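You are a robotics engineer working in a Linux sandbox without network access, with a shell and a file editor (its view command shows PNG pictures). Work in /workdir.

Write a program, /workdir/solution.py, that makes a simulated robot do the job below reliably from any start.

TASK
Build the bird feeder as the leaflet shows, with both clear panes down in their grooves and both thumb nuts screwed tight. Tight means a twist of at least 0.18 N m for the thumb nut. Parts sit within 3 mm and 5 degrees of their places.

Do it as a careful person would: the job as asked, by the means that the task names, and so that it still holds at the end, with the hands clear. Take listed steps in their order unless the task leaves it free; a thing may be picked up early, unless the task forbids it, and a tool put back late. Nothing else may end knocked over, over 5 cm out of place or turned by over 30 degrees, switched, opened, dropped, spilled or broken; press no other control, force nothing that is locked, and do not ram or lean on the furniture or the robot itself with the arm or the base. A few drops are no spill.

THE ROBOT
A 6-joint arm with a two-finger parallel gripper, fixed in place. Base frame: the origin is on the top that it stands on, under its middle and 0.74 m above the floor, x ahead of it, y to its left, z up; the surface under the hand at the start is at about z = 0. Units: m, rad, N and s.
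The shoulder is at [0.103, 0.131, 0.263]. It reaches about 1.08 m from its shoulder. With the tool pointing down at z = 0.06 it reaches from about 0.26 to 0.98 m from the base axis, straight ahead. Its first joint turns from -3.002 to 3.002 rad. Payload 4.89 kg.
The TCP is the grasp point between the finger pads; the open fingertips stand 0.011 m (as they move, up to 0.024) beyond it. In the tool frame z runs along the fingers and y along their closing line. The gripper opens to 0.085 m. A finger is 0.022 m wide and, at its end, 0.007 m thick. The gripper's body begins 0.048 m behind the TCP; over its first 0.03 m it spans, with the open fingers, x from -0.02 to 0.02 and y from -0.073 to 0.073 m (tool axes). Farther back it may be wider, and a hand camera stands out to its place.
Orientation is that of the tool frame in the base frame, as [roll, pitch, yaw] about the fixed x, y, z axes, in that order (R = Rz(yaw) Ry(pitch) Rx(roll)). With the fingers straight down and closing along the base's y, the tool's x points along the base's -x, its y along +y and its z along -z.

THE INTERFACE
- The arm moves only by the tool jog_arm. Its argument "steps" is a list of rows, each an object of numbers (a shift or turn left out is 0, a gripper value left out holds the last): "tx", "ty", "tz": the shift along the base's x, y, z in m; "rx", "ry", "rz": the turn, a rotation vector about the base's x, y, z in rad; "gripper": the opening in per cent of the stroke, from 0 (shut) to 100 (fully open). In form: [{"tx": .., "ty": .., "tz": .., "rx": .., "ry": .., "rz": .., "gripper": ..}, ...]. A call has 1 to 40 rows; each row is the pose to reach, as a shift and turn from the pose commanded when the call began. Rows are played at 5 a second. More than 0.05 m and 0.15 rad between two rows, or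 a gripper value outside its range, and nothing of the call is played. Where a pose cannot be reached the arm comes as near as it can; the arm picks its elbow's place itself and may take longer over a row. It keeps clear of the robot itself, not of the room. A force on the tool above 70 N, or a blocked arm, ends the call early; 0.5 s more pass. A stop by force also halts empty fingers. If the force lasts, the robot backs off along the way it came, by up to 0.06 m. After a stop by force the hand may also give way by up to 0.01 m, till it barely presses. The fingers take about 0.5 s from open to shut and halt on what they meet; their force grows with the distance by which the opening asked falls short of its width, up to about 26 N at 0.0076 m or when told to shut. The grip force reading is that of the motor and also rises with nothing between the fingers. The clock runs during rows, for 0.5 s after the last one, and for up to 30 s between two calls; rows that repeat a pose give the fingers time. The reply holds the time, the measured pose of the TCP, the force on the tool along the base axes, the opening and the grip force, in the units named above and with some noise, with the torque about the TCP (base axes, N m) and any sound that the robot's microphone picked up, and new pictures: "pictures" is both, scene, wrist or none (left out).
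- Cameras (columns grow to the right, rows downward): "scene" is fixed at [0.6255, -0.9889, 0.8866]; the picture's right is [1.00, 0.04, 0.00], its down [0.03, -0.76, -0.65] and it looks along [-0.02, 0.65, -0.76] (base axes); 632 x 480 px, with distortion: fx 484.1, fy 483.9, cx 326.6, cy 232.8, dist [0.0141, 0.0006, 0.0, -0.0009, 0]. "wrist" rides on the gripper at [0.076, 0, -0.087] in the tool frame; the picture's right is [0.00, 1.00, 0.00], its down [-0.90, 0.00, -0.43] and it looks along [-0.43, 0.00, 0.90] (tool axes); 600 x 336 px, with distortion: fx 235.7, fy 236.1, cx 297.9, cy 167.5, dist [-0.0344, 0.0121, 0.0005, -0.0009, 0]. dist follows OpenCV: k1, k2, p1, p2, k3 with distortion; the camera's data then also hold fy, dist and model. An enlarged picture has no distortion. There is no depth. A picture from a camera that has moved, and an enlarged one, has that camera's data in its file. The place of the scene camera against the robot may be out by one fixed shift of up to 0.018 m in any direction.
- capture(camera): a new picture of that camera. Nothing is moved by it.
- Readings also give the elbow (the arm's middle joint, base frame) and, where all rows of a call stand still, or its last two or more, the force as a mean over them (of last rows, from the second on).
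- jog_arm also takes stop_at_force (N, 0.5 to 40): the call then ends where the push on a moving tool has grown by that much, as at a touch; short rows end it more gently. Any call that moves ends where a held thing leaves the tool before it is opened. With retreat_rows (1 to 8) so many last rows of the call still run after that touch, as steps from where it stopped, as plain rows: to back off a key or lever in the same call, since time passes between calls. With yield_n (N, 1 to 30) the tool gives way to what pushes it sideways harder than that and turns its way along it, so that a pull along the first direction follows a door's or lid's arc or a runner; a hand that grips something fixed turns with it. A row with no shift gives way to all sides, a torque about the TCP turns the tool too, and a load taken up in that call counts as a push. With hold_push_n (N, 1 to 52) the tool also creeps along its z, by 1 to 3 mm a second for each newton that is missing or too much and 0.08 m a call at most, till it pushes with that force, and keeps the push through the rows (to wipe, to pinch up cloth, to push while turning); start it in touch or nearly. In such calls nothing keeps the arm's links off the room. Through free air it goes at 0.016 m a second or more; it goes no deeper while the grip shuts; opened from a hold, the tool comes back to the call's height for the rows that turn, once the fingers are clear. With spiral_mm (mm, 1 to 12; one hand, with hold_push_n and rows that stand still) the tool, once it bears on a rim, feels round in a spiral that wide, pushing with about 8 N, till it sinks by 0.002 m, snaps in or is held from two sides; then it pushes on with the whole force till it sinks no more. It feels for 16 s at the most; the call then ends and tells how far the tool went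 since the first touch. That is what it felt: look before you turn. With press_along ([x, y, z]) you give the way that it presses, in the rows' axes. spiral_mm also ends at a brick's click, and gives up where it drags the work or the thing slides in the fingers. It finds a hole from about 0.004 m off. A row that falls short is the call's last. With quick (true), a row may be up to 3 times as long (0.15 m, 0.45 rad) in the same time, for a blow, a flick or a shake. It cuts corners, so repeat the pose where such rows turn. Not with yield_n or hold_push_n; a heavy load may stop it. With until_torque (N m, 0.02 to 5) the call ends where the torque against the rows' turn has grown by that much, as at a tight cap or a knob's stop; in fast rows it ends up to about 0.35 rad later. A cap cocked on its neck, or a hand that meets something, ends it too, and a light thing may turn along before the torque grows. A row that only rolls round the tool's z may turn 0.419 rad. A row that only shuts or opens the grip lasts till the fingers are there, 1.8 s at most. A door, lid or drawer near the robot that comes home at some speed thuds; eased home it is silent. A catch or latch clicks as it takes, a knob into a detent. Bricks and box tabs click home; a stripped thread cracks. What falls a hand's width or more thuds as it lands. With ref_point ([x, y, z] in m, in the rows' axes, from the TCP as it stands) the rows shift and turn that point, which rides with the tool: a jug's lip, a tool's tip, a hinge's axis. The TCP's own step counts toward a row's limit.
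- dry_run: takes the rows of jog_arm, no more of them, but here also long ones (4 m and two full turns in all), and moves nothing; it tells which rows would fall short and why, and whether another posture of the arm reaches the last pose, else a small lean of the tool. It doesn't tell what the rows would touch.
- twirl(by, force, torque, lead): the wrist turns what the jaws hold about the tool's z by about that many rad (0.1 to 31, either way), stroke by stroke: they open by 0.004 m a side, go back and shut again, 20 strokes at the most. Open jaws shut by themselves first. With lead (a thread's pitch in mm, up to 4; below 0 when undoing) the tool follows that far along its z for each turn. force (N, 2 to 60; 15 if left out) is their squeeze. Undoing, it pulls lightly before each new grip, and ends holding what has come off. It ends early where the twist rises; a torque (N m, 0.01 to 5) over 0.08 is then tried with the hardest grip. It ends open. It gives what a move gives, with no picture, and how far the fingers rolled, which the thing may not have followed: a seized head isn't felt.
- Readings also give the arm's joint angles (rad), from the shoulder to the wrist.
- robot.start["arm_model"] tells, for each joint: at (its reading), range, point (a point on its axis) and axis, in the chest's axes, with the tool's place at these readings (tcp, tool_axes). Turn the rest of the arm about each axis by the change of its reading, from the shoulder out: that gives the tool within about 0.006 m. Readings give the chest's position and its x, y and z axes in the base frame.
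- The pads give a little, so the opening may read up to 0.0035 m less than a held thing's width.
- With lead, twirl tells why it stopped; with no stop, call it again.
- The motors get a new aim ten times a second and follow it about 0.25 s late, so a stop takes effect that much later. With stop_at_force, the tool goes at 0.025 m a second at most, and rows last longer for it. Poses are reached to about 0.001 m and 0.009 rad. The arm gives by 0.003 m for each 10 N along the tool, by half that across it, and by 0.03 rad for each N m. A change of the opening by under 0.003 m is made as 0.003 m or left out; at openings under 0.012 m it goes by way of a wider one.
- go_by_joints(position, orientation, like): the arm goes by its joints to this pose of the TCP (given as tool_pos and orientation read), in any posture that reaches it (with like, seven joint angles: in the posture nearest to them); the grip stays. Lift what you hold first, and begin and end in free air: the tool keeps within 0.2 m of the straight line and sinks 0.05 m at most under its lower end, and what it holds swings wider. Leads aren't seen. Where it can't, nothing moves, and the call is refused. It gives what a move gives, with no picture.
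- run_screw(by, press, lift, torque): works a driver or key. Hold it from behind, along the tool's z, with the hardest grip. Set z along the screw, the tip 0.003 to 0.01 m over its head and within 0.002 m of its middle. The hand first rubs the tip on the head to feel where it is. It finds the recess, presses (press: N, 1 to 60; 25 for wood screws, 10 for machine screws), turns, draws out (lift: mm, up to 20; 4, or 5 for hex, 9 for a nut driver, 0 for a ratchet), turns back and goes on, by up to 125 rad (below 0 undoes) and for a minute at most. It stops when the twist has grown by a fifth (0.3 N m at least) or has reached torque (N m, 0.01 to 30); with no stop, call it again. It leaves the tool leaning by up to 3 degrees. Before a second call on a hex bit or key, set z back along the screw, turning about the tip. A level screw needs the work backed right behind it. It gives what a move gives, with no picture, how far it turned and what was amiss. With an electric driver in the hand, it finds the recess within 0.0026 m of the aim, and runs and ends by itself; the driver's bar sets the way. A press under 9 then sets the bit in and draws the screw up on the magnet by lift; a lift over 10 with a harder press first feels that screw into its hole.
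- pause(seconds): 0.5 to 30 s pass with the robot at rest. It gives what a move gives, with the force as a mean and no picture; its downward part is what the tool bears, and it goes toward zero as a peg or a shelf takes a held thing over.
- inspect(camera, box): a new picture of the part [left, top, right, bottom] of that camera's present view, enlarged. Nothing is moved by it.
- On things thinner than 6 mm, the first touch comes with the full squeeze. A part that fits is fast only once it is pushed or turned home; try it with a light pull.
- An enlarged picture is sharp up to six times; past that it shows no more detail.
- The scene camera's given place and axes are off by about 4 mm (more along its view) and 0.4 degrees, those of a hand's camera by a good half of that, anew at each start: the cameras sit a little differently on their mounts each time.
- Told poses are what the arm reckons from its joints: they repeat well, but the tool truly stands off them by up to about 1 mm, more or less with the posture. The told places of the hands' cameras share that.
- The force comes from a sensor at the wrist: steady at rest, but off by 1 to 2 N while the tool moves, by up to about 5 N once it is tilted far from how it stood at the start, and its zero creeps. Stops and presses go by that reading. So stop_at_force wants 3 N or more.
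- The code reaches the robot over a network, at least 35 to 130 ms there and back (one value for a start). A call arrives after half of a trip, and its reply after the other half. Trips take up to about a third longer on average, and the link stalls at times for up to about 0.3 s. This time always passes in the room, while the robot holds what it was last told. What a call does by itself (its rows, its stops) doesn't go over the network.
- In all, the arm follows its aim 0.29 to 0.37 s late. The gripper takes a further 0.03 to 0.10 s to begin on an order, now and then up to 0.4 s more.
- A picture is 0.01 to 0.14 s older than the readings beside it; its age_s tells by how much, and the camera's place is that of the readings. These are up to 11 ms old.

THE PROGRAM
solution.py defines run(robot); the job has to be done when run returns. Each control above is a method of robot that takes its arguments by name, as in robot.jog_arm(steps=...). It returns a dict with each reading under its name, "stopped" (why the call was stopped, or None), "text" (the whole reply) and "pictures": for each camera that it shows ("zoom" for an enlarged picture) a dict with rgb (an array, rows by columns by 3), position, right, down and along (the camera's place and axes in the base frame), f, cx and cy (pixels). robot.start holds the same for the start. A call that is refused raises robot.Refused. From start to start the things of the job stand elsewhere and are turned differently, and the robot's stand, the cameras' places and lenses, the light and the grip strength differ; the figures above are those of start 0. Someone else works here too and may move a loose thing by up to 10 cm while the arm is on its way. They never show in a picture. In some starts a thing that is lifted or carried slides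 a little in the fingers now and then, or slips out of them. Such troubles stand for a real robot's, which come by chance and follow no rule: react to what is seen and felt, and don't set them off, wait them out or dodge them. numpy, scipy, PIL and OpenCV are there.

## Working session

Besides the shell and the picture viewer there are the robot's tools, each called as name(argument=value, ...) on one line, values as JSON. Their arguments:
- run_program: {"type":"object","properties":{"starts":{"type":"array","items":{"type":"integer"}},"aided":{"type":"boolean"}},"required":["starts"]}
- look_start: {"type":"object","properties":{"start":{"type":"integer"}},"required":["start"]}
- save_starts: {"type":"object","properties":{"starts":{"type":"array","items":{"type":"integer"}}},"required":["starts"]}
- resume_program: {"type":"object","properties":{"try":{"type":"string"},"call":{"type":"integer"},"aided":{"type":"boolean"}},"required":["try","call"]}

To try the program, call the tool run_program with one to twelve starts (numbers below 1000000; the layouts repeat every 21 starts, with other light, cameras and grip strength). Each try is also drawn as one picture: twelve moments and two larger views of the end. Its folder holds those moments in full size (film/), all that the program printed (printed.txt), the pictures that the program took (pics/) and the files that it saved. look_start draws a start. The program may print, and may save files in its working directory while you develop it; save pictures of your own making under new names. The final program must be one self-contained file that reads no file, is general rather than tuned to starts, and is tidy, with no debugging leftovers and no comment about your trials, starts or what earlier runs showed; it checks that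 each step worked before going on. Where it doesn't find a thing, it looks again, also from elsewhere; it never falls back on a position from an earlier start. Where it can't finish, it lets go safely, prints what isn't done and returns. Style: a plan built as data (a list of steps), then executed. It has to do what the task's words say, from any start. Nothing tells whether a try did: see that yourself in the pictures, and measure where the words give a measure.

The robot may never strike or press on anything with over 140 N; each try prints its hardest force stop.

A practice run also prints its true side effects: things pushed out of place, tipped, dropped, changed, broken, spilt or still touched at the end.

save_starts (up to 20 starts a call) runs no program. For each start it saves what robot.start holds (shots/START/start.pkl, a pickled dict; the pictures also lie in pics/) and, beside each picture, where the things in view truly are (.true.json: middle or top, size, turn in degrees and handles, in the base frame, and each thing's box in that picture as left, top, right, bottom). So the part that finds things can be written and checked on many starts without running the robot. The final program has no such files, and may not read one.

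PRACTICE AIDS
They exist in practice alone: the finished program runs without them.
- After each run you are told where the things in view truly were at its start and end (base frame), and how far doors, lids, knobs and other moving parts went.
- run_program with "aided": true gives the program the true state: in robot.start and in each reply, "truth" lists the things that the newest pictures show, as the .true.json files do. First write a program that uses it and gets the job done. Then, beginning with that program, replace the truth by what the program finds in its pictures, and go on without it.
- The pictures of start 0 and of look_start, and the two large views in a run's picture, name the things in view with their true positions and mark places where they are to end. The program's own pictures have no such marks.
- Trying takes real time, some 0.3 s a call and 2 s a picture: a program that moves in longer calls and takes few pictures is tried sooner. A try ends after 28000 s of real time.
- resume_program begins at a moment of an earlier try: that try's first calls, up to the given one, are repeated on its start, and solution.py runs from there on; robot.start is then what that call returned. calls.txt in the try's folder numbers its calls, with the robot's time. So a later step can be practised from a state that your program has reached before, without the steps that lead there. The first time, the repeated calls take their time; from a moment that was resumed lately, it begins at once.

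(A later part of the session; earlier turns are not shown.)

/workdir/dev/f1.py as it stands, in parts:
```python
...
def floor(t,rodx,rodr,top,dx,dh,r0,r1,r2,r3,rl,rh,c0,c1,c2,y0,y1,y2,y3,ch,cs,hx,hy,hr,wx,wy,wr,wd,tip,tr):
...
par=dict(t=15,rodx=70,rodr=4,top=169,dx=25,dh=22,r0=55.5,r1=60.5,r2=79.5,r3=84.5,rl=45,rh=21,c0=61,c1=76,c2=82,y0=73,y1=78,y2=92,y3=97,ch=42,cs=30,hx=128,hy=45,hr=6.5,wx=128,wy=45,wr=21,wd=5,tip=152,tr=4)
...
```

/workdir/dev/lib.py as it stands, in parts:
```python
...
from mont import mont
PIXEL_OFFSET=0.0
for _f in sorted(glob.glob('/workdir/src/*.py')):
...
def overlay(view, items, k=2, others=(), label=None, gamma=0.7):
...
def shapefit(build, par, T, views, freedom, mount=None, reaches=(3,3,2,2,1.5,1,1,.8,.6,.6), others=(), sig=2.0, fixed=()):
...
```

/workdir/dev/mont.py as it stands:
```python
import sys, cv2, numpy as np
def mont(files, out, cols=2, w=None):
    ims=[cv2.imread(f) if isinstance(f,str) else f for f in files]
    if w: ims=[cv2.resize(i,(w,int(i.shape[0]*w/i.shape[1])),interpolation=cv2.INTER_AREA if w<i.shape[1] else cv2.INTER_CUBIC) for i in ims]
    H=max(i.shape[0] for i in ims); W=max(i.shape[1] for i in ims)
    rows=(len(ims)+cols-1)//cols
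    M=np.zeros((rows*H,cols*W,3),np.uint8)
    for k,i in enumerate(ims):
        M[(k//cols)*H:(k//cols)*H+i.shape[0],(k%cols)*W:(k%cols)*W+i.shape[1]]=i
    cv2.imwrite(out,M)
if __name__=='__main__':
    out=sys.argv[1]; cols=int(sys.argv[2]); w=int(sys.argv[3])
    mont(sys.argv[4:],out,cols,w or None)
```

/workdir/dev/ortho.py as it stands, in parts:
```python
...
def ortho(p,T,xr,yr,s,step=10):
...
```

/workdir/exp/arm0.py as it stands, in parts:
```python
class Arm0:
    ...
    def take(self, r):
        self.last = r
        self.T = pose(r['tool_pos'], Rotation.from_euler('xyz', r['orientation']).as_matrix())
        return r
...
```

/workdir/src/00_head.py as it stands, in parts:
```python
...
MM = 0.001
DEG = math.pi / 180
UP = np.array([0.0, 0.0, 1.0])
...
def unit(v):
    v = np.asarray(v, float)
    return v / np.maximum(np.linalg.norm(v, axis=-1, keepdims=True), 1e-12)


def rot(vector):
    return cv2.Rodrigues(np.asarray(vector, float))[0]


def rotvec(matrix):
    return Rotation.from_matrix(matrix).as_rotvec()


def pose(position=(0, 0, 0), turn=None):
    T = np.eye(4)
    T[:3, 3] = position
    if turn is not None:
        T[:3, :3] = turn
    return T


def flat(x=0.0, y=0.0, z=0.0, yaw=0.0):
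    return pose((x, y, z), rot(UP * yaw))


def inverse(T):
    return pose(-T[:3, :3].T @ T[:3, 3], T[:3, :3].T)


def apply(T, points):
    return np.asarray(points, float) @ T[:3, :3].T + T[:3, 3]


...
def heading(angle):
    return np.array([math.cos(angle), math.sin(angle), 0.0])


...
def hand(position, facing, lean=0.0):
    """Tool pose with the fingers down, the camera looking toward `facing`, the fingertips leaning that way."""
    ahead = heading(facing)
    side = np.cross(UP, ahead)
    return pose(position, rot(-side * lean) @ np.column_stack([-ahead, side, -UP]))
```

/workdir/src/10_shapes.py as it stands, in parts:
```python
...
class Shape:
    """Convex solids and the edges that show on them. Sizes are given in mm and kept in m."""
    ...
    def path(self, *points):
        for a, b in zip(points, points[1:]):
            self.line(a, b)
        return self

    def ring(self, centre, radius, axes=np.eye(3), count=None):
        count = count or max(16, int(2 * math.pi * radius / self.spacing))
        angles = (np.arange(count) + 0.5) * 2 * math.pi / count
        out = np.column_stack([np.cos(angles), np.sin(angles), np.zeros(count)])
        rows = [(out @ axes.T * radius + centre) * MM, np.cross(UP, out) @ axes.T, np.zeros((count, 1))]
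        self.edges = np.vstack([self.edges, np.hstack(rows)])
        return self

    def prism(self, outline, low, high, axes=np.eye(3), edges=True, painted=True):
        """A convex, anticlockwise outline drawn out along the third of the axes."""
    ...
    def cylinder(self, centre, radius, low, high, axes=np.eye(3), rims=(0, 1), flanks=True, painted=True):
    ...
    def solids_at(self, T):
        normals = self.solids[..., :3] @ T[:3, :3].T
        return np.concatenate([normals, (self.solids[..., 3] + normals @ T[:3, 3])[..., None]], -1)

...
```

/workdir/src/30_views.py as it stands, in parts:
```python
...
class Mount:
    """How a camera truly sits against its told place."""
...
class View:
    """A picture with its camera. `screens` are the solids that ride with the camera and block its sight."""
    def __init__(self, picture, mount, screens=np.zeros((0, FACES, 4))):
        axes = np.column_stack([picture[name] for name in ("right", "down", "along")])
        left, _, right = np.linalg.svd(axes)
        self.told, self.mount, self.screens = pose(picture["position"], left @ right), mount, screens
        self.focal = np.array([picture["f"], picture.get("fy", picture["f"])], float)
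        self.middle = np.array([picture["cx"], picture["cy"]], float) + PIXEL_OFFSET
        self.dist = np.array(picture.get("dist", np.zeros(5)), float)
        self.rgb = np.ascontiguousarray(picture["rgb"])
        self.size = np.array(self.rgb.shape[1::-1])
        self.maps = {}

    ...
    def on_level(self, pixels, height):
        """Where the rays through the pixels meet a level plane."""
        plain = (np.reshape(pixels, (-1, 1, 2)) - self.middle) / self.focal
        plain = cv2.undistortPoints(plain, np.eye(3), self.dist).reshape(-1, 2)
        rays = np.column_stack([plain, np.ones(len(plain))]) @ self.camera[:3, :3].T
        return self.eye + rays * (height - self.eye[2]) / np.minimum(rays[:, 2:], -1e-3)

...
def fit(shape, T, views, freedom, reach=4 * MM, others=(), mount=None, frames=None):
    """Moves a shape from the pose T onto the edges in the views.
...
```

```bash
cd /workdir && sed -i 's/^PIXEL_OFFSET=0.0//' dev/lib.py && sed -i 's/ + PIXEL_OFFSET/ - 0.5/' src/30_views.py && cat > dev/f3.py <<'EOF'
exec(open('/workdir/dev/lib.py').read())
log=pickle.load(open('runs/004_start0/log.pkl','rb'))
m=Mount(); m.twist=pickle.load(open('dev/twist0_-0.5.pkl','rb'))
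VV=lambda *ii:[View(log[i]['pic'],m) for i in ii]
XY=[5*MM,5*MM,0,0,0,3*DEG]; ims=[]
def go(name,build,par,T,V,free=XY,fixed=(),show=1,reach=5,sig=2):
    f=fit(build(**par),T,V,free,reach*MM)
    print(name,end=' '); p,T=shapefit(build,par,f.T,V,free,fixed=fixed,sig=sig)
    for v in V[:show]: ims.append(overlay(v,[(build(**p),T)],1.5,label=name))
    return p,T
def wedge(l,w,h,top): return Shape().prism([(-w,0),(w,0),(w,h),(0,top),(-w,h)],-l,l,ALONG_X)
def dish(r,ri,h,low,rf): return Shape().cylinder((0,0),r,low,h).ring((0,0,h),ri).cylinder((0,0),rf,0,low,rims=(0,))
def roll(r,ri,h): return Shape().cylinder((0,0),r,0,h).ring((0,0,h),ri)
def nut(r,ri,h,low): return Shape(spacing=1.5).cylinder((0,0),r,low,h).ring((0,0,h),ri)
def gable(t,w,sh,a,h,g0,g1,gd,hr):
    s=Shape().prism([(-w,0),(w,0),(w,sh),(a,h),(-a,h),(-w,sh)],-t,t,ALONG_X).ring((0,0,h),hr)
    z=lambda y: h-(y-a)*(h-sh)/(w-a)
    for k in (1,-1):
        s.path((t,k*g0,20),(t,k*g0,z(g0)),(t-gd,k*g0,z(g0)),(t-gd,k*g1,z(g1)),(t,k*g1,z(g1)),(t,k*g1,20))
    return s
def pane(l,t,h): return Shape().box((-l,l),(-t,t),(0,h))
def pegs(l,w,h,d,r,top,hr):
    s=Shape().box((-w,w),(-l,l),(0,h))
    for k in (1,-1): s.cylinder((0,d*k),r,h,top,rims=(1,)).ring((0,d*k,h),hr)
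    return s
def perches(l,w,h,x0,x1,W,H,d,g,z,r,L):
    s=Shape().box((-l,l),(-w,w),(0,h))
    for k in (1,-1):
        s.cylinder((d*k,z),r,-L,L,ALONG_X)
        for y in ((-W,-d-g),(-d+g,d-g),(d+g,W)): s.box((x0*k,x1*k),y,(h,H))
    return s
def roof(l,w,e0,e1,b,s,h,hx,hr):
    S=Shape().box((-l,l),(-b,b),(s,h))
    S.prism([(b,s-(e1-e0)),(w,e0),(w,e1),(b,s)],-l,l,ALONG_X).prism([(-w,e0),(-b,s-(e1-e0)),(-b,s),(-w,e1)],-l,l,ALONG_X)
    for k in (1,-1): S.ring((hx*k,0,h),hr)
    return S
if __name__=='__main__':
  go('wedge',wedge,dict(l=45,w=20,h=12,top=26),flat(.281,-.256,0,-50*DEG),VV(39,40,41))
  go('dish',dish,dict(r=25,ri=22,h=34,low=12,rf=20),flat(.198,-.281),VV(37,38))
  go('washer',roll,dict(r=11,ri=4.5,h=9),flat(.48,-.596),VV(42,43))
  go('roll',roll,dict(r=23,ri=7,h=45),flat(.664,-.606),VV(44,45))
  v=VV(53)[0]; c=v.on_level(np.array([337.,188]),0.014)[0]
  go('nut',nut,dict(r=13,ri=4.5,h=14,low=4),flat(c[0],c[1]),VV(53,52,54))
  for xy in ((.384,.002),(.408,.053)):
    go('gable',gable,dict(t=9,w=50,sh=88,a=13,h=110,g0=35,g1=40,gd=5,hr=5),flat(*xy,.006,-115*DEG),VV(32,30,31,33),show=int(xy[0]<.4))
  go('pane',pane,dict(l=65,t=1.5,h=76),flat(.347,-.079,.006,-25*DEG),VV(35,34,36),[3*MM,3*MM,0,2*DEG,0,2*DEG],show=0)
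  go('pegs',pegs,dict(l=46,w=20,h=25,d=24.5,r=6,top=85,hr=7),flat(.654,-.4955,0,-65*DEG),VV(50,49,51))
  go('perches',perches,dict(l=55,w=36,h=5,x0=45,x1=55,W=38,H=22,d=22,g=6.5,z=20,r=6,L=75),flat(.476,-.482,0,-38*DEG),VV(47,46,48))
  go('roof',roof,dict(l=95,w=68,e0=0,e1=6,b=12,s=40,h=58,hx=70,hr=5),flat(.848,-.472,0,144*DEG),VV(56,55,57),sig=5)
  mont(ims,'pics/a.png',3,660)
EOF
python3 dev/f3.py
```

```text
wedge {'l': 45.05, 'w': 20.06, 'h': 12.37, 'top': 26.38} pos [ 280.38 -256.5     0.  ] yaw -50.76 tilt 0.00 match 0.996 rms 0.167
dish {'r': 24.69, 'ri': 21.74, 'h': 33.49, 'low': 15.94, 'rf': 20.92} pos [ 197.89 -281.43    0.  ] yaw 0.00 tilt 0.00 match 0.889 rms 0.183
washer {'r': 10.97, 'ri': 4.49, 'h': 9.21} pos [ 479.53 -596.59    0.  ] yaw -0.00 tilt 0.00 match 0.982 rms 0.146
roll {'r': 23.0, 'ri': 7.58, 'h': 43.32} pos [ 663.4  -607.76   -0.  ] yaw -0.00 tilt 0.00 match 0.948 rms 0.175
nut {'r': 13.35, 'ri': 4.42, 'h': 15.71, 'low': 6.25} pos [ 703.97 -549.23    0.  ] yaw 0.00 tilt 0.00 match 0.848 rms 0.189
gable {'t': 8.94, 'w': 49.99, 'sh': 85.24, 'a': 13.87, 'h': 109.84, 'g0': 33.84, 'g1': 38.22, 'gd': 4.92, 'hr': 4.3} pos [383.64   0.68   6.  ] yaw -115.08 tilt 0.00 match 0.918 rms 0.256
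gable {'t': 8.95, 'w': 49.92, 'sh': 85.12, 'a': 14.03, 'h': 109.61, 'g0': 33.88, 'g1': 38.29, 'gd': 4.84, 'hr': 4.32} pos [407.75  52.42   6.  ] yaw -115.09 tilt 0.00 match 0.940 rms 0.268
pane {'l': 64.79, 't': 1.44, 'h': 76.18} pos [346.2  -81.17   6.  ] yaw -25.02 tilt 2.06 match 0.936 rms 0.220
pegs {'l': 44.92, 'w': 20.0, 'h': 25.18, 'd': 24.07, 'r': 5.88, 'top': 84.01, 'hr': 7.3} pos [ 653.46 -496.34    0.  ] yaw -65.15 tilt 0.00 match 0.968 rms 0.231
perches {'l': 55.03, 'w': 37.04, 'h': 4.0, 'x0': 45.22, 'x1': 55.01, 'W': 39.92, 'H': 21.29, 'd': 22.03, 'g': 6.23, 'z': 20.83, 'r': 6.18, 'L': 74.12} pos [ 475.43 -483.03    0.  ] yaw -38.75 tilt 0.00 match 0.896 rms 0.256
roof {'l': 95.18, 'w': 70.17, 'e0': 7.29, 'e1': 7.28, 'b': 13.96, 's': 45.48, 'h': 58.2, 'hx': 69.89, 'hr': 4.41} pos [ 848.02 -473.67    0.  ] yaw 143.81 tilt 0.00 match 0.981 rms 0.309
```

View /workdir/pics/a.png

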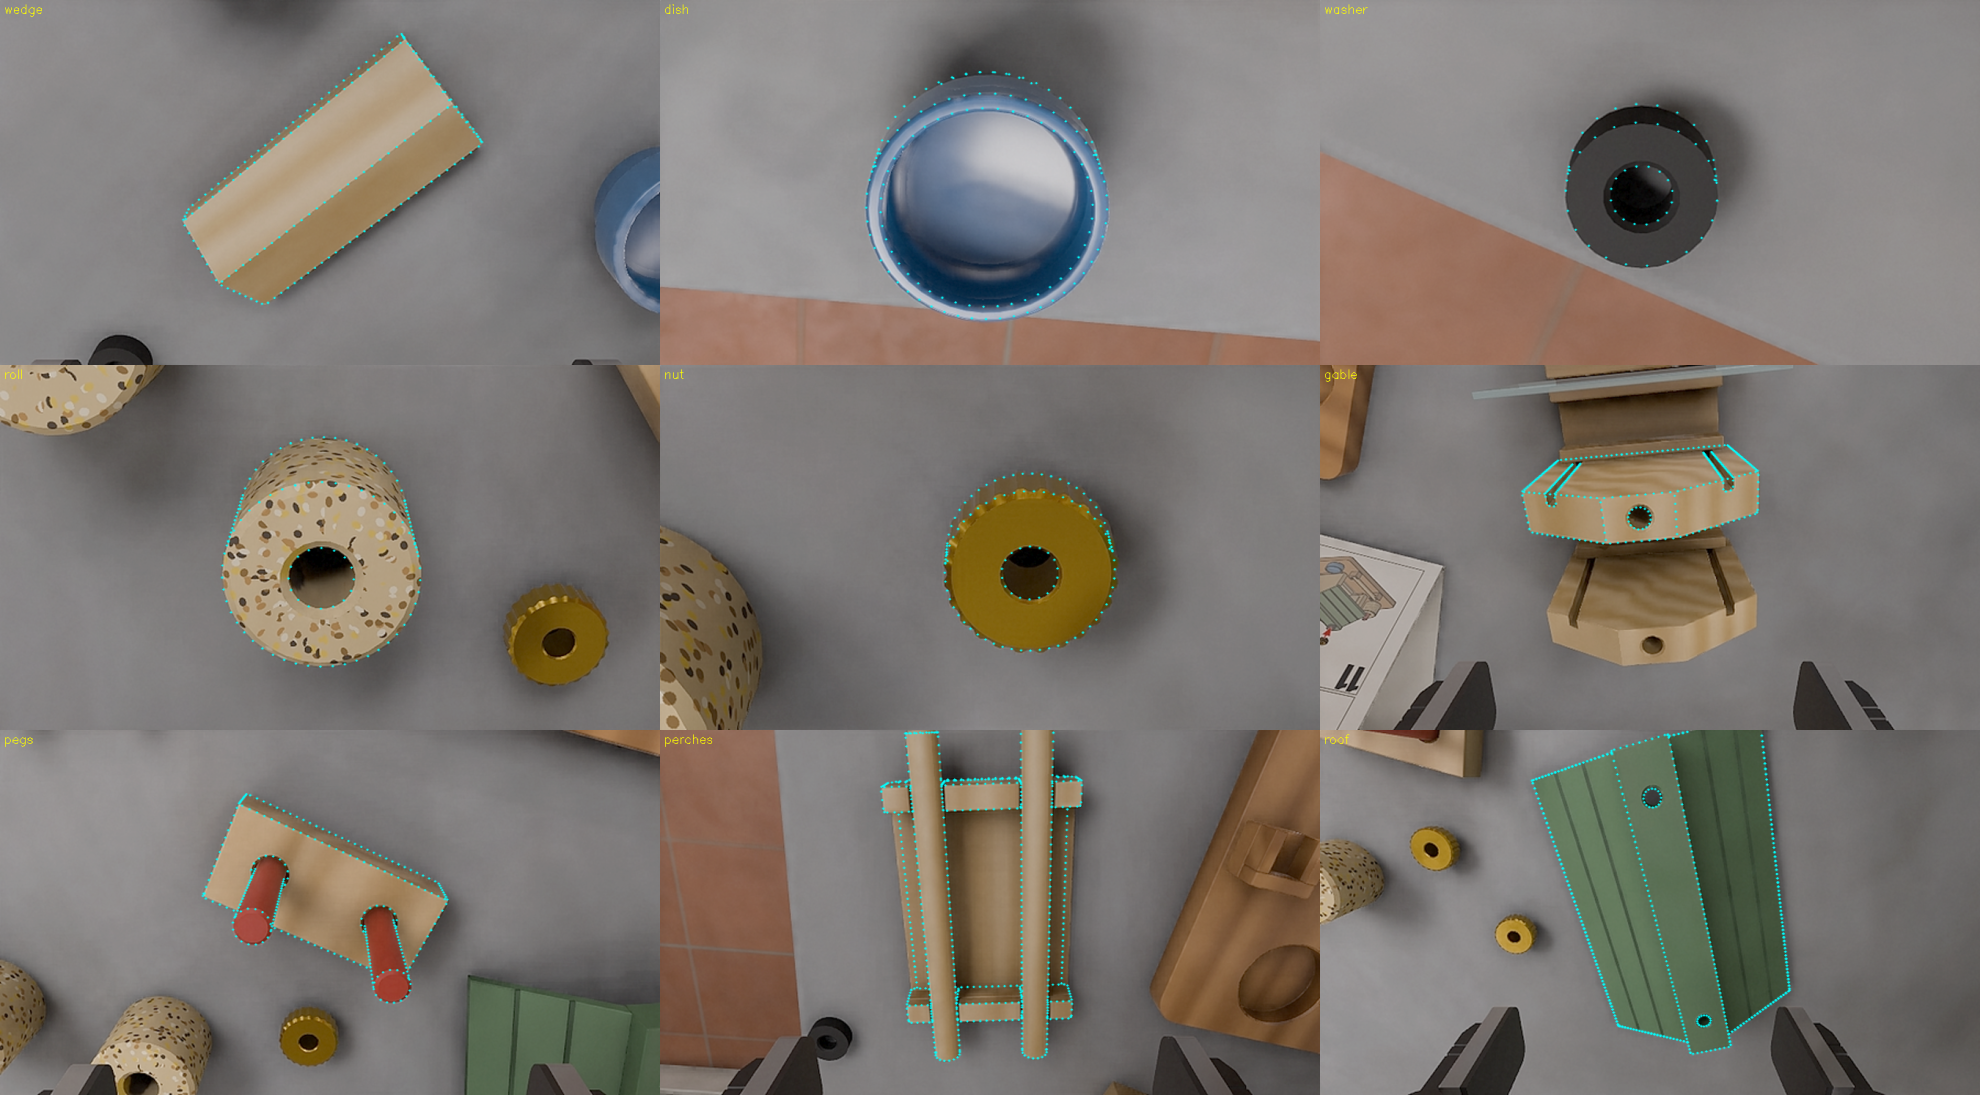

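```bash
cd /workdir
cat > exp/e3.py <<'EOF'

import pickle, re
def run(robot):
    arm = Arm0(robot)
    log=[]
    az=-30*DEG; B=np.array([0.06,0,0])
    arm.go(hand(B+heading(az)*0.45+UP*0.33,az))
    rs=np.arange(0.40,0.09,-0.01)
    for fa in (0,-100,100):
      for lean in (0,-15,-30,-45):
        out=[]
        for z in (0.025,0.06,0.1,0.15,0.22,0.3):
            Hs=[]
            for r in rs:
                H=hand(B+heading(az)*r+UP*z,az+fa*DEG); H[:3,:3]=rot(-np.cross(UP,heading(az))*lean*DEG)@H[:3,:3]; Hs.append(H)
            rows=[arm.rows(H,H)[0] for H in Hs]
            t=robot.dry_run(steps=rows)['text']
            m=re.search(r'row (\d+): ([^;]*)',t)
            out.append('%.2f%s'%(rs[int(m.group(1))-2], '' if 'body' in m.group(2) else '('+m.group(2)[:25]+')') if m else 'ok')
        print(fa,lean,out)
    S=robot.start['pictures']['scene']
    P=np.array([0.6,-0.60,0.33])
    for fa in (0,90,-90):
        H=hand(P,fa*DEG)
        d=unit(apply(H,(0,0,-0.07))-S['position'])
        for _ in range(3):
            H=hand(P,fa*DEG); H[:3,:3]=rot([math.asin(d[2]),0,0])@H[:3,:3]; d=unit(apply(H,(0,0,-0.07))-S['position'])
        r=arm.go(H,grip=0.04)
        c=apply(arm.T,(0,0,-0.07))-S['position']; z=c@S['along']; u=S['cx']+S['f']*(c@S['right'])/z; v=S['cy']+S['f']*(c@S['down'])/z
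        log.append(dict(tag='hand',gap=r['finger_gap'],T=arm.T.copy(),q=r['joint angles'],pic=robot.inspect(camera='scene',box=[int(u-120),max(0,int(v-90)),int(u+120),int(v+90)])['pictures']['zoom']))
    pickle.dump(log, open('log.pkl','wb'))
EOF
cat src/00_head.py exp/arm0.py exp/e3.py > solution.py
```

```text
(no output)
```

run_program(starts=[0], aided=true)

```text
start 0: the program ran to its end; ended at 17 s after 79 calls; force stops 0; side effects: none; picture: runs/007_start0/film.png
truly, at the start (base frame, m): feeder floor middle [0.557, -0.267, 0.085], turned -54.0 degrees; gable middle [0.384, 0.002, 0.061], turned -115.0 degrees; hopper pane middle [0.347, -0.079, 0.044], turned -25.0 degrees; perch middle [0.462, -0.499, 0.02], turned -38.0 degrees; suet peg middle [0.632, -0.506, 0.045], turned -65.0 degrees; suet roll middle [0.598, -0.653, 0.023], turned 9.0 degrees; water dish middle [0.291, -0.147, 0.017], turned -50.0 degrees; sealing washer middle [0.356, -0.333, 0.005], turned 8.0 degrees; gable middle [0.408, 0.053, 0.061], turned -115.0 degrees; hopper pane middle [0.364, -0.043, 0.044], turned -25.0 degrees; perch middle [0.49, -0.465, 0.02], turned -38.0 degrees; suet peg middle [0.676, -0.485, 0.045], turned -65.0 degrees; suet roll middle [0.664, -0.606, 0.023], turned 123.0 degrees; water dish middle [0.198, -0.281, 0.017], turned 56.0 degrees; sealing washer middle [0.48, -0.596, 0.005], turned -84.0 degrees; seed wedge middle [0.281, -0.256, 0.013], turned -50.0 degrees
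truly, at the end (base frame, m): feeder floor middle [0.557, -0.267, 0.085], turned -54.0 degrees; gable middle [0.384, 0.002, 0.061], turned -115.0 degrees; hopper pane middle [0.347, -0.079, 0.044], turned -25.0 degrees; perch middle [0.462, -0.499, 0.02], turned -38.0 degrees; suet peg middle [0.632, -0.506, 0.045], turned -65.0 degrees; suet roll middle [0.598, -0.653, 0.023], turned 9.0 degrees; water dish middle [0.291, -0.147, 0.017], turned -50.0 degrees; sealing washer middle [0.356, -0.333, 0.005], turned 8.0 degrees; gable middle [0.408, 0.053, 0.061], turned -115.0 degrees; hopper pane middle [0.364, -0.043, 0.044], turned -25.0 degrees; perch middle [0.49, -0.465, 0.02], turned -38.0 degrees; suet peg middle [0.676, -0.485, 0.045], turned -65.0 degrees; suet roll middle [0.664, -0.606, 0.023], turned 123.0 degrees; water dish middle [0.198, -0.281, 0.017], turned 56.0 degrees; sealing washer middle [0.48, -0.596, 0.005], turned -84.0 degrees; seed wedge middle [0.281, -0.256, 0.013], turned -50.0 degrees
go t=2.0 err [-0.5 -0.1  0.4] mm 0.0032 rad None [0.1, 0.6, -0.2] 0.0851 0.1
0 0 ['0.28', '0.28', '0.27', '0.23', '0.19', '0.18']
0 -15 ['0.22', '0.21', '0.20', '0.16', '0.17', '0.16']
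0 -30 ['0.15', '0.15', '0.15', '0.13', '0.14', '0.13']
0 -45 ['0.12', '0.14', '0.15', '0.11', '0.12', '0.11']
-100 0 ['0.28', '0.28', '0.27', '0.23', '0.21', '0.19']
-100 -15 ['0.22', '0.21', '0.20', '0.16', '0.16', '0.14']
-100 -30 ['0.15', '0.16', '0.15', '0.14', '0.14', '0.13']
-100 -45 ['0.14', '0.15', '0.14', '0.12', '0.13', '0.12']
100 0 ['0.29', '0.28', '0.27', '0.23', '0.19', '0.17']
100 -15 ['0.22', '0.21', '0.20', '0.15', '0.16', '0.14']
100 -30 ['0.16', '0.16', '0.15', '0.13', '0.14', '0.13']
100 -45 ['0.15', '0.16', '0.14', '0.12', '0.13', '0.12']
go t=8.1 err [ 0.7  0.1 -0.7] mm 0.0097 rad None [0.8, 0.4, -0.2] 0.04 0.0
go t=11.4 err [ 0.1 -0.1  0.3] mm 0.0089 rad None [0.6, 0.6, -0.6] 0.04 0.0
go t=17.0 err [-0.3 -0.2  0.3] mm 0.0053 rad None [0.6, 0.2, -0.6] 0.04 0.1
```

```bash
cd /workdir && cat > dev/o2.py <<'EOF'
exec(open('dev/ortho.py').read().split("if __name__")[0])
L=pickle.load(open('runs/007_start0/log.pkl','rb'))
A=pose(turn=np.array([[1,0,0],[0,0,1],[0,-1,0.]])); B=pose(turn=np.array([[0,0,-1],[1,0,0],[0,-1,0.]]))
mont([ortho(L[0]['pic'],L[0]['T']@A,(-80,120),(-40,200),3.5),ortho(L[1]['pic'],L[1]['T']@B,(-100,100),(-40,200),3.5)],'pics/a.png',2)
for l in L: print(l['q'],l['gap'])
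EOF
python3 dev/o2.py
```

```text
[-0.852, 0.627, 0.0, 1.433, 2.768, 2.098, -1.049] 0.04
[-0.857, 0.621, 0.0, 1.442, 2.779, 2.08, -2.625] 0.04
[-0.857, 0.621, 0.0, 1.442, 2.78, 2.084, 0.518] 0.04
```

View /workdir/pics/a.png

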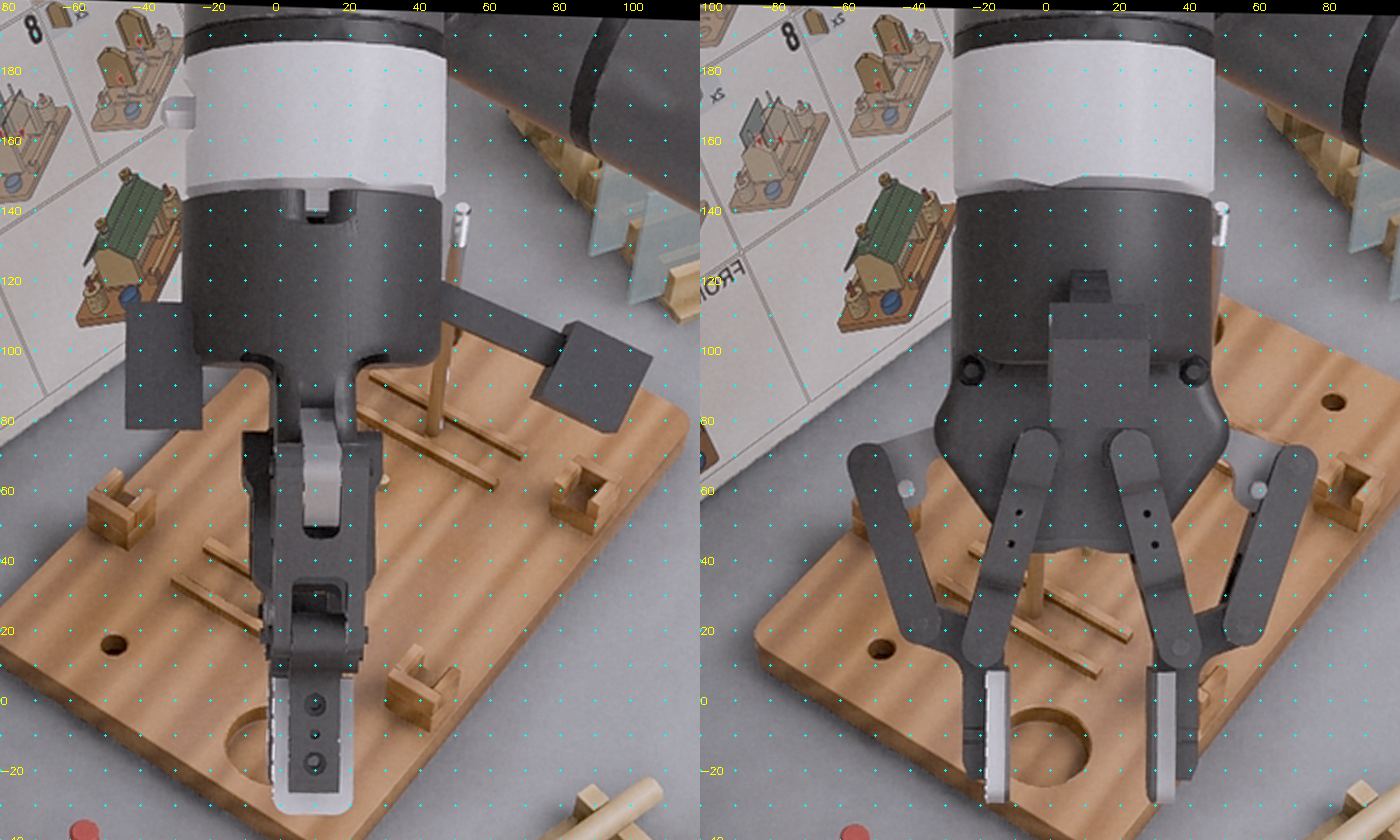

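```bash
cd /workdir
cat > exp/e4.py <<'EOF'

def run(robot):
    arm = Arm0(robot)
    H=hand((0.55,-0.3,0.26),-40*DEG)
    arm.go(H); C=H.copy(); 
    C=pose(robot.start['tool_pos'])
    C=H.copy()
    def do(tag,t=(0,0,0),w=(0,0,0),n=1,ramp=False,**kw):
        nonlocal C
        t=np.array(t)*MM; w=np.array(w)*0.001; T0=arm.T
        r=arm.take(robot.jog_arm(steps=[dict(zip(('tx','ty','tz','rx','ry','rz'),map(float,np.r_[t,w]*((i+1)/n if ramp else 1)))) for i in range(n)],**kw))
        C=pose(C[:3,3]+t,rot(w)@C[:3,:3])
        print(tag,t*1000,w*1000,'moved',np.round((arm.T[:3,3]-T0[:3,3])*1000,1),np.round(rotvec(arm.T[:3,:3]@T0[:3,:3].T)*1000),'off',np.round((arm.T[:3,3]-C[:3,3])*1000,1),np.round(rotvec(arm.T[:3,:3]@C[:3,:3].T)*1000),r['time'])
    for i in range(6): do('a',(0.3,0,0))
    for i in range(4): do('b',(-0.6,0,0))
    for i in range(3): do('c',(0,1.2,0))
    for i in range(3): do('c',(0,-1.2,0),n=3)
    for i in range(5): do('d',w=(0,0,4))
    for i in range(4): do('d',w=(0,0,-8))
    for i in range(4): do('e',w=(5,0,0))
    for i in range(3): do('e',w=(-10,0,0))
    do('f',(0,0,-10),n=5,ramp=True); do('f',(0.3,0,-10),n=5,ramp=True); do('f',(0.3,0,-10),(0,0,4),n=5,ramp=True); do('f',(0,-0.4,-10),(0,4,0),n=10,ramp=True)
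    do('g',(0,0,40)); do('g',(0,0,-10),n=5,ramp=True,stop_at_force=5); do('g',(0.4,0.4,-5),n=5,ramp=True,stop_at_force=5); do('g',(0,0,-5),(0,-4,-4),n=5,ramp=True,stop_at_force=5); do('g',(0,0,-20),n=1,stop_at_force=5)
EOF
cat src/00_head.py exp/arm0.py exp/e4.py > solution.py
```

```text
(no output)
```

run_program(starts=[0], aided=true)

```text
start 0: the program ran to its end; ended at 44 s after 42 calls; force stops 0; side effects: none; picture: runs/008_start0/film.png
truly, at the start (base frame, m): feeder floor middle [0.557, -0.267, 0.085], turned -54.0 degrees; gable middle [0.384, 0.002, 0.061], turned -115.0 degrees; hopper pane middle [0.347, -0.079, 0.044], turned -25.0 degrees; perch middle [0.462, -0.499, 0.02], turned -38.0 degrees; suet peg middle [0.632, -0.506, 0.045], turned -65.0 degrees; suet roll middle [0.598, -0.653, 0.023], turned 9.0 degrees; water dish middle [0.291, -0.147, 0.017], turned -50.0 degrees; sealing washer middle [0.356, -0.333, 0.005], turned 8.0 degrees; gable middle [0.408, 0.053, 0.061], turned -115.0 degrees; hopper pane middle [0.364, -0.043, 0.044], turned -25.0 degrees; perch middle [0.49, -0.465, 0.02], turned -38.0 degrees; suet peg middle [0.676, -0.485, 0.045], turned -65.0 degrees; suet roll middle [0.664, -0.606, 0.023], turned 123.0 degrees; water dish middle [0.198, -0.281, 0.017], turned 56.0 degrees; sealing washer middle [0.48, -0.596, 0.005], turned -84.0 degrees; seed wedge middle [0.281, -0.256, 0.013], turned -50.0 degrees
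truly, at the end (base frame, m): feeder floor middle [0.557, -0.267, 0.085], turned -54.0 degrees; gable middle [0.384, 0.002, 0.061], turned -115.0 degrees; hopper pane middle [0.347, -0.079, 0.044], turned -25.0 degrees; perch middle [0.462, -0.499, 0.02], turned -38.0 degrees; suet peg middle [0.632, -0.506, 0.045], turned -65.0 degrees; suet roll middle [0.598, -0.653, 0.023], turned 9.0 degrees; water dish middle [0.291, -0.147, 0.017], turned -50.0 degrees; sealing washer middle [0.356, -0.333, 0.005], turned 8.0 degrees; gable middle [0.408, 0.053, 0.061], turned -115.0 degrees; hopper pane middle [0.364, -0.043, 0.044], turned -25.0 degrees; perch middle [0.49, -0.465, 0.02], turned -38.0 degrees; suet peg middle [0.676, -0.485, 0.045], turned -65.0 degrees; suet roll middle [0.664, -0.606, 0.023], turned 123.0 degrees; water dish middle [0.198, -0.281, 0.017], turned 56.0 degrees; sealing washer middle [0.48, -0.596, 0.005], turned -84.0 degrees; seed wedge middle [0.281, -0.256, 0.013], turned -50.0 degrees
0. 0.] [0. 0. 0.] off [0.4 0.1 0. ] [ 0.  3. -3.] 17.3
d [0. 0. 0.] [0. 0. 4.] moved [0. 0. 0.] [ 0. -0.  8.] off [0.4 0.1 0. ] [0. 3. 1.] 18.1
d [0. 0. 0.] [0. 0. 4.] moved [0. 0. 0.] [0. 0. 0.] off [0.4 0.1 0. ] [ 0.  3. -3.] 18.9
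d [0. 0. 0.] [0. 0. 4.] moved [ 0.   0.  -0.1] [-0. -0.  9.] off [ 0.4  0.1 -0.1] [0. 3. 2.] 19.8
d [0. 0. 0.] [0. 0. 4.] moved [0.  0.  0.1] [0. 0. 0.] off [0.4 0.1 0. ] [ 0.  3. -2.] 20.6
d [0. 0. 0.] [ 0.  0. -8.] moved [ 0.   0.  -0.1] [0. 0. 0.] off [ 0.4  0.1 -0.1] [0. 3. 6.] 21.4
d [0. 0. 0.] [ 0.  0. -8.] moved [0. 0. 0.] [  0.  -0. -12.] off [ 0.4  0.1 -0.1] [0. 3. 2.] 22.2
d [0. 0. 0.] [ 0.  0. -8.] moved [0. 0. 0.] [ 0.  0. -9.] off [ 0.4  0.1 -0.1] [0. 3. 1.] 23.0
d [0. 0. 0.] [ 0.  0. -8.] moved [ 0.   0.  -0.1] [ 0. -0. -9.] off [ 0.4  0.1 -0.2] [ 0.  3. -0.] 23.8
e [0. 0. 0.] [5. 0. 0.] moved [0.  0.  0.1] [ 7.  0. -0.] off [ 0.4  0.1 -0.1] [ 2.  3. -0.] 24.6
e [0. 0. 0.] [5. 0. 0.] moved [ 0.  -0.1 -0.1] [0. 0. 0.] off [ 0.4  0.  -0.2] [-3.  3. -0.] 25.4
e [0. 0. 0.] [5. 0. 0.] moved [ 0.  -0.1  0. ] [10.  1. -0.] off [ 0.4 -0.1 -0.2] [ 2.  4. -1.] 26.2
e [0. 0. 0.] [5. 0. 0.] moved [ 0.   0.1 -0.1] [0. 0. 0.] off [ 0.4  0.  -0.3] [-3.  4. -0.] 27.1
e [0. 0. 0.] [-10.   0.   0.] moved [0.1 0.1 0. ] [-10.  -1.   0.] off [ 0.5  0.1 -0.3] [-3.  3. -0.] 27.9
e [0. 0. 0.] [-10.   0.   0.] moved [ 0.   0.  -0.1] [-8. -1.  0.] off [ 0.5  0.1 -0.4] [-1.  2. -0.] 28.7
e [0. 0. 0.] [-10.   0.   0.] moved [-0.2  0.2  0. ] [-9.  1. -0.] off [ 0.3  0.3 -0.4] [ 1.  3. -0.] 29.5
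f [  0.   0. -10.] [0. 0. 0.] moved [ 0.4 -0.6 -9.5] [-1. -1.  0.] off [ 0.7 -0.3  0.1] [ 0.  2. -0.] 31.1
f [  0.3   0.  -10. ] [0. 0. 0.] moved [ -0.3   0.  -10.2] [0. 0. 0.] off [ 0.1 -0.3 -0.1] [ 0.  2. -0.] 32.7
f [  0.3   0.  -10. ] [0. 0. 4.] moved [-0.2  0.1 -9.4] [0. 0. 0.] off [-0.4 -0.2  0.5] [ 0.  2. -4.] 34.4
f [  0.   -0.4 -10. ] [0. 4. 0.] moved [  0.4  -0.4 -10.9] [ 1.  1. -0.] off [ 0.  -0.2 -0.4] [ 1. -1. -4.] 37.0
g [ 0.  0. 40.] [0. 0. 0.] moved [-0.4  0.4 40.1] [-1. -1.  0.] off [-0.4  0.2 -0.3] [ 0. -2. -4.] 37.8
g [  0.   0. -10.] [0. 0. 0.] moved [ 0.2  0.  -9. ] [0. 0. 0.] off [-0.2  0.2  0.7] [ 0. -2. -4.] 39.4
g [ 0.4  0.4 -5. ] [0. 0. 0.] moved [ 0.8 -0.2 -5.9] [ 1.  1. -0.] off [ 0.2 -0.4 -0.2] [ 1. -1. -4.] 41.0
g [ 0.  0. -5.] [ 0. -4. -4.] moved [ 0.1  0.2 -4.9] [-1. -1.  0.] off [ 0.3 -0.2 -0.1] [ 0.  2. -0.] 42.6
g [  0.   0. -20.] [0. 0. 0.] moved [ -0.1   0.  -19.7] [0. 0. 0.] off [ 0.2 -0.2  0.2] [ 0.  2. -0.] 44.0
```

```bash
cd /workdir && head -14 runs/008_start0/printed.txt
```

```text
go t=2.0 err [-0.1 -1.1 -0.2] mm 0.0040 rad None [-0.3, 0.6, 0.0] 0.0851 0.1
a [0.3 0.  0. ] [0. 0. 0.] moved [0.  0.5 0. ] [-2.  1.  4.] off [-0.4 -0.6 -0.2] [0. 3. 1.] 2.8
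a [0.3 0.  0. ] [0. 0. 0.] moved [0.8 0.2 0.9] [0. 0. 0.] off [ 0.1 -0.4  0.7] [0. 3. 1.] 3.7
a [0.3 0.  0. ] [0. 0. 0.] moved [ 0.  -0.1  0. ] [0. 0. 0.] off [-0.2 -0.5  0.7] [0. 3. 1.] 4.5
a [0.3 0.  0. ] [0. 0. 0.] moved [0.  0.1 0. ] [0. 0. 0.] off [-0.5 -0.4  0.7] [0. 3. 1.] 5.3
a [0.3 0.  0. ] [0. 0. 0.] moved [ 1.  -0.2 -0.1] [0. 0. 0.] off [ 0.2 -0.6  0.6] [0. 3. 1.] 6.2
a [0.3 0.  0. ] [0. 0. 0.] moved [0. 0. 0.] [0. 0. 0.] off [-0.1 -0.6  0.6] [0. 3. 1.] 7.0
b [-0.6  0.   0. ] [0. 0. 0.] moved [0. 0. 0.] [0. 0. 0.] off [ 0.5 -0.6  0.6] [0. 3. 1.] 7.8
b [-0.6  0.   0. ] [0. 0. 0.] moved [-0.9  0.  -0.2] [0. 0. 0.] off [ 0.2 -0.6  0.4] [0. 3. 1.] 8.8
b [-0.6  0.   0. ] [0. 0. 0.] moved [-1.1  0.   0. ] [0. 0. 0.] off [-0.3 -0.6  0.4] [0. 3. 1.] 9.6
b [-0.6  0.   0. ] [0. 0. 0.] moved [0.  0.  0.1] [0. 0. 0.] off [ 0.3 -0.6  0.5] [0. 3. 1.] 10.4
c [0.  1.2 0. ] [0. 0. 0.] moved [ 0.   1.5 -0.2] [0. 0. 0.] off [ 0.3 -0.3  0.3] [0. 3. 1.] 11.2
c [0.  1.2 0. ] [0. 0. 0.] moved [ 0.   1.  -0.1] [0. 0. 0.] off [ 0.3 -0.5  0.2] [0. 3. 1.] 12.1
c [0.  1.2 0. ] [0. 0. 0.] moved [-0.1  1.2  0. ] [0. 0. 0.] off [ 0.2 -0.5  0.2] [0. 3. 1.] 12.9
```

```bash
cd /workdir
cat > dev/f4.py <<'EOF'
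exec(open('/workdir/dev/f3.py').read().split("if __name__")[0])
s=View(pickle.load(open('shots/0/start.pkl','rb'))['pictures']['scene'],Mount())
exec(open('/workdir/dev/f1.py').read().split('\n',2)[2].split('for PIXEL')[0]); par.update(t=18,top=168,dh=24,rh=24,ch=42,cs=31,tip=153)
s.mount.twist[:]=0
F=flat(.55679,-.26814,0,-54.05*DEG)
g=fit(floor(**par),F,[s],[15*MM,15*MM,0,0,0,1*DEG],15*MM); print(g.match,(g.T[:3,3]-F[:3,3])*1000)
s.told=F@inverse(g.T)@s.told
b=s.on_level(np.array([[303,173],[421,264],[472,223.]]),0); print(b*1000, np.linalg.norm(b[0]-b[1]))
def leaflet(w,L,a,foot):
    a=a*DEG; S=Shape(spacing=8); up=np.array([0,math.sin(a),math.cos(a)])
    P=lambda u,v: np.array([u,0,0])+up*v
    S.path(P(-w,0),P(w,0),P(w,L),P(-w,L),P(-w,0)).path((w,0,0),(w,foot,0),(-w,foot,0))
    S.solids=Shape().prism([(0.5,0),(2,0),(2+L*up[1],L*up[2]),(0.5+L*up[1],L*up[2])],-w,w,ALONG_X).solids
    return S
c=(b[0]+b[1])/2; T=flat(c[0],c[1],0,math.atan2(*(b[1]-b[0])[1::-1]))
V=[s]+VV(0,5,10,1,2,3,4)
best=max(((fit(leaflet(205,L,a,150),T,V[:4],XY,6*MM).match,L,a) for L in range(240,320,10) for a in range(10,45,4))); print(best)
p,T=go('leaflet',leaflet,dict(w=205,L=best[1],a=best[2],foot=150),T,V,show=0,reach=8,sig=5)
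print(inverse(F)@T)
from ortho import ortho
P=T@pose(turn=rot([math.pi/2-p['a']*DEG,0,0]))
v=V[1]; pic=dict(log[0]['pic']); C=v.camera; pic.update(position=C[:3,3],right=C[:3,0],down=C[:3,1],along=C[:3,2])
ims=[ortho(pic,P,(-220,220),(-10,310),2,10)]
def rack(x0,x1,w,h,H,g,t,p1,p2,pg,d):
    S=Shape().box((x0,x1),(-w,w),(0,h))
    for c,k in ((0,g),(d,g),(p1,pg),(p2,pg)):
        for sg in (1,-1): S.box((c+sg*k,c+sg*(k+t)),(-w,w),(h,H))
    return S
G=flat(.40775,.05242,0,-115.09*DEG)
oth=np.concatenate([gable(9,50,85,14,110,34,38,5,4.3).solids_at(G@flat(x,0,.006)) for x in (0,.057)])
V=VV(31,35,34,33,30,32,36)
p,T=shapefit(rack,dict(x0=-25,x1=165,w=40,h=6,H=24,g=9.6,t=6,p1=106,p2=146,pg=2.2,d=57),G,V,[0,0,0,0,0,0],others=oth,fixed=('h','d'),reaches=(5,5,4,3,3,2,2,1,1,1))
ims+=[overlay(v,[(rack(**p),T)],1.5,others=oth) for v in V[:3]]
mont(ims,'pics/a.png',2)
for st in range(20):
    Tr=json.load(open(f'shots/{st}/pics/000_scene.true.json'))['things']
    g=[t for t in Tr if t['name']=='gable']; pn=[t for t in Tr if t['name']=='hopper pane']
    G=flat(*g[1]['centre'][:2],0,g[1]['yaw']*DEG)
    print(st,g[0]['yaw']-g[1]['yaw'],[(apply(inverse(G),t['centre'])*1000).round()[:2].tolist() for t in g[:1]+pn],end='; ')
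EOF
python3 dev/f4.py
```

```text
0.7800687285223368 [-6.08 -9.53 -0.  ]
[[ 535.07  -10.6     0.  ]
 [ 822.74 -308.77    0.  ]
 [ 960.13 -179.29    0.  ]] 0.4143166655962275
(0.7738970588235294, 300, 30)
leaflet {'w': 204.72, 'L': 299.55, 'a': 30.07, 'foot': 149.35} pos [ 677.64 -157.81   -0.  ] yaw -46.06 tilt 0.00 match 0.742 rms 0.773
[[ 0.99 -0.14 -0.   -0.02]
 [ 0.14  0.99  0.    0.16]
 [ 0.   -0.    1.   -0.  ]
 [ 0.    0.    0.    1.  ]]
{'x0': -23.16, 'x1': 167.18, 'w': 44.63, 'h': 6.0, 'H': 25.82, 'g': 9.82, 't': 6.75, 'p1': 107.11, 'p2': 147.23, 'pg': 2.35, 'd': 57.0} pos [407.75  52.42   0.  ] yaw -115.09 tilt 0.00 match 0.833 rms 0.338
0 0.0 [[56.0, -0.0], [145.0, 1.0], [106.0, 1.0]]; 1 0.0 [[57.0, -0.0], [146.0, 0.0], [106.0, 0.0]]; 2 0.0 [[57.0, -0.0], [146.0, -1.0], [105.0, -1.0]]; 3 0.0 [[57.0, -1.0], [146.0, -1.0], [106.0, -1.0]]; 4 0.0 [[57.0, 1.0], [146.0, 1.0], [107.0, 1.0]]; 5 0.0 [[57.0, 0.0], [145.0, -1.0], [106.0, -1.0]]; 6 0.0 [[57.0, 1.0], [146.0, 1.0], [106.0, 1.0]]; 7 0.0 [[56.0, -0.0], [146.0, -0.0], [106.0, -1.0]]; 8 0.0 [[57.0, -0.0], [145.0, -1.0], [106.0, -1.0]]; 9 0.0 [[56.0, -0.0], [145.0, -1.0], [105.0, -1.0]]; 10 0.0 [[57.0, 1.0], [146.0, 1.0], [106.0, 1.0]]; 11 0.0 [[57.0, 0.0], [145.0, 0.0], [105.0, 0.0]]; 12 0.0 [[57.0, -0.0], [146.0, -1.0], [106.0, -1.0]]; 13 0.0 [[57.0, 1.0], [146.0, 1.0], [105.0, 1.0]]; 14 0.0 [[57.0, 0.0], [145.0, 0.0], [106.0, 0.0]]; 15 0.0 [[57.0, 0.0], [146.0, 0.0], [106.0, 0.0]]; 16 0.0 [[58.0, -0.0], [146.0, 0.0], [106.0, 0.0]]; 17 0.0 [[56.0, -0.0], [145.0, -1.0], [105.0, -0.0]]; 18 0.0 [[57.0, 1.0], [146.0, 1.0], [105.0, 1.0]]; 19 0.0 [[57.0, -0.0], [146.0, 1.0], [105.0, -0.0]]; 
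```

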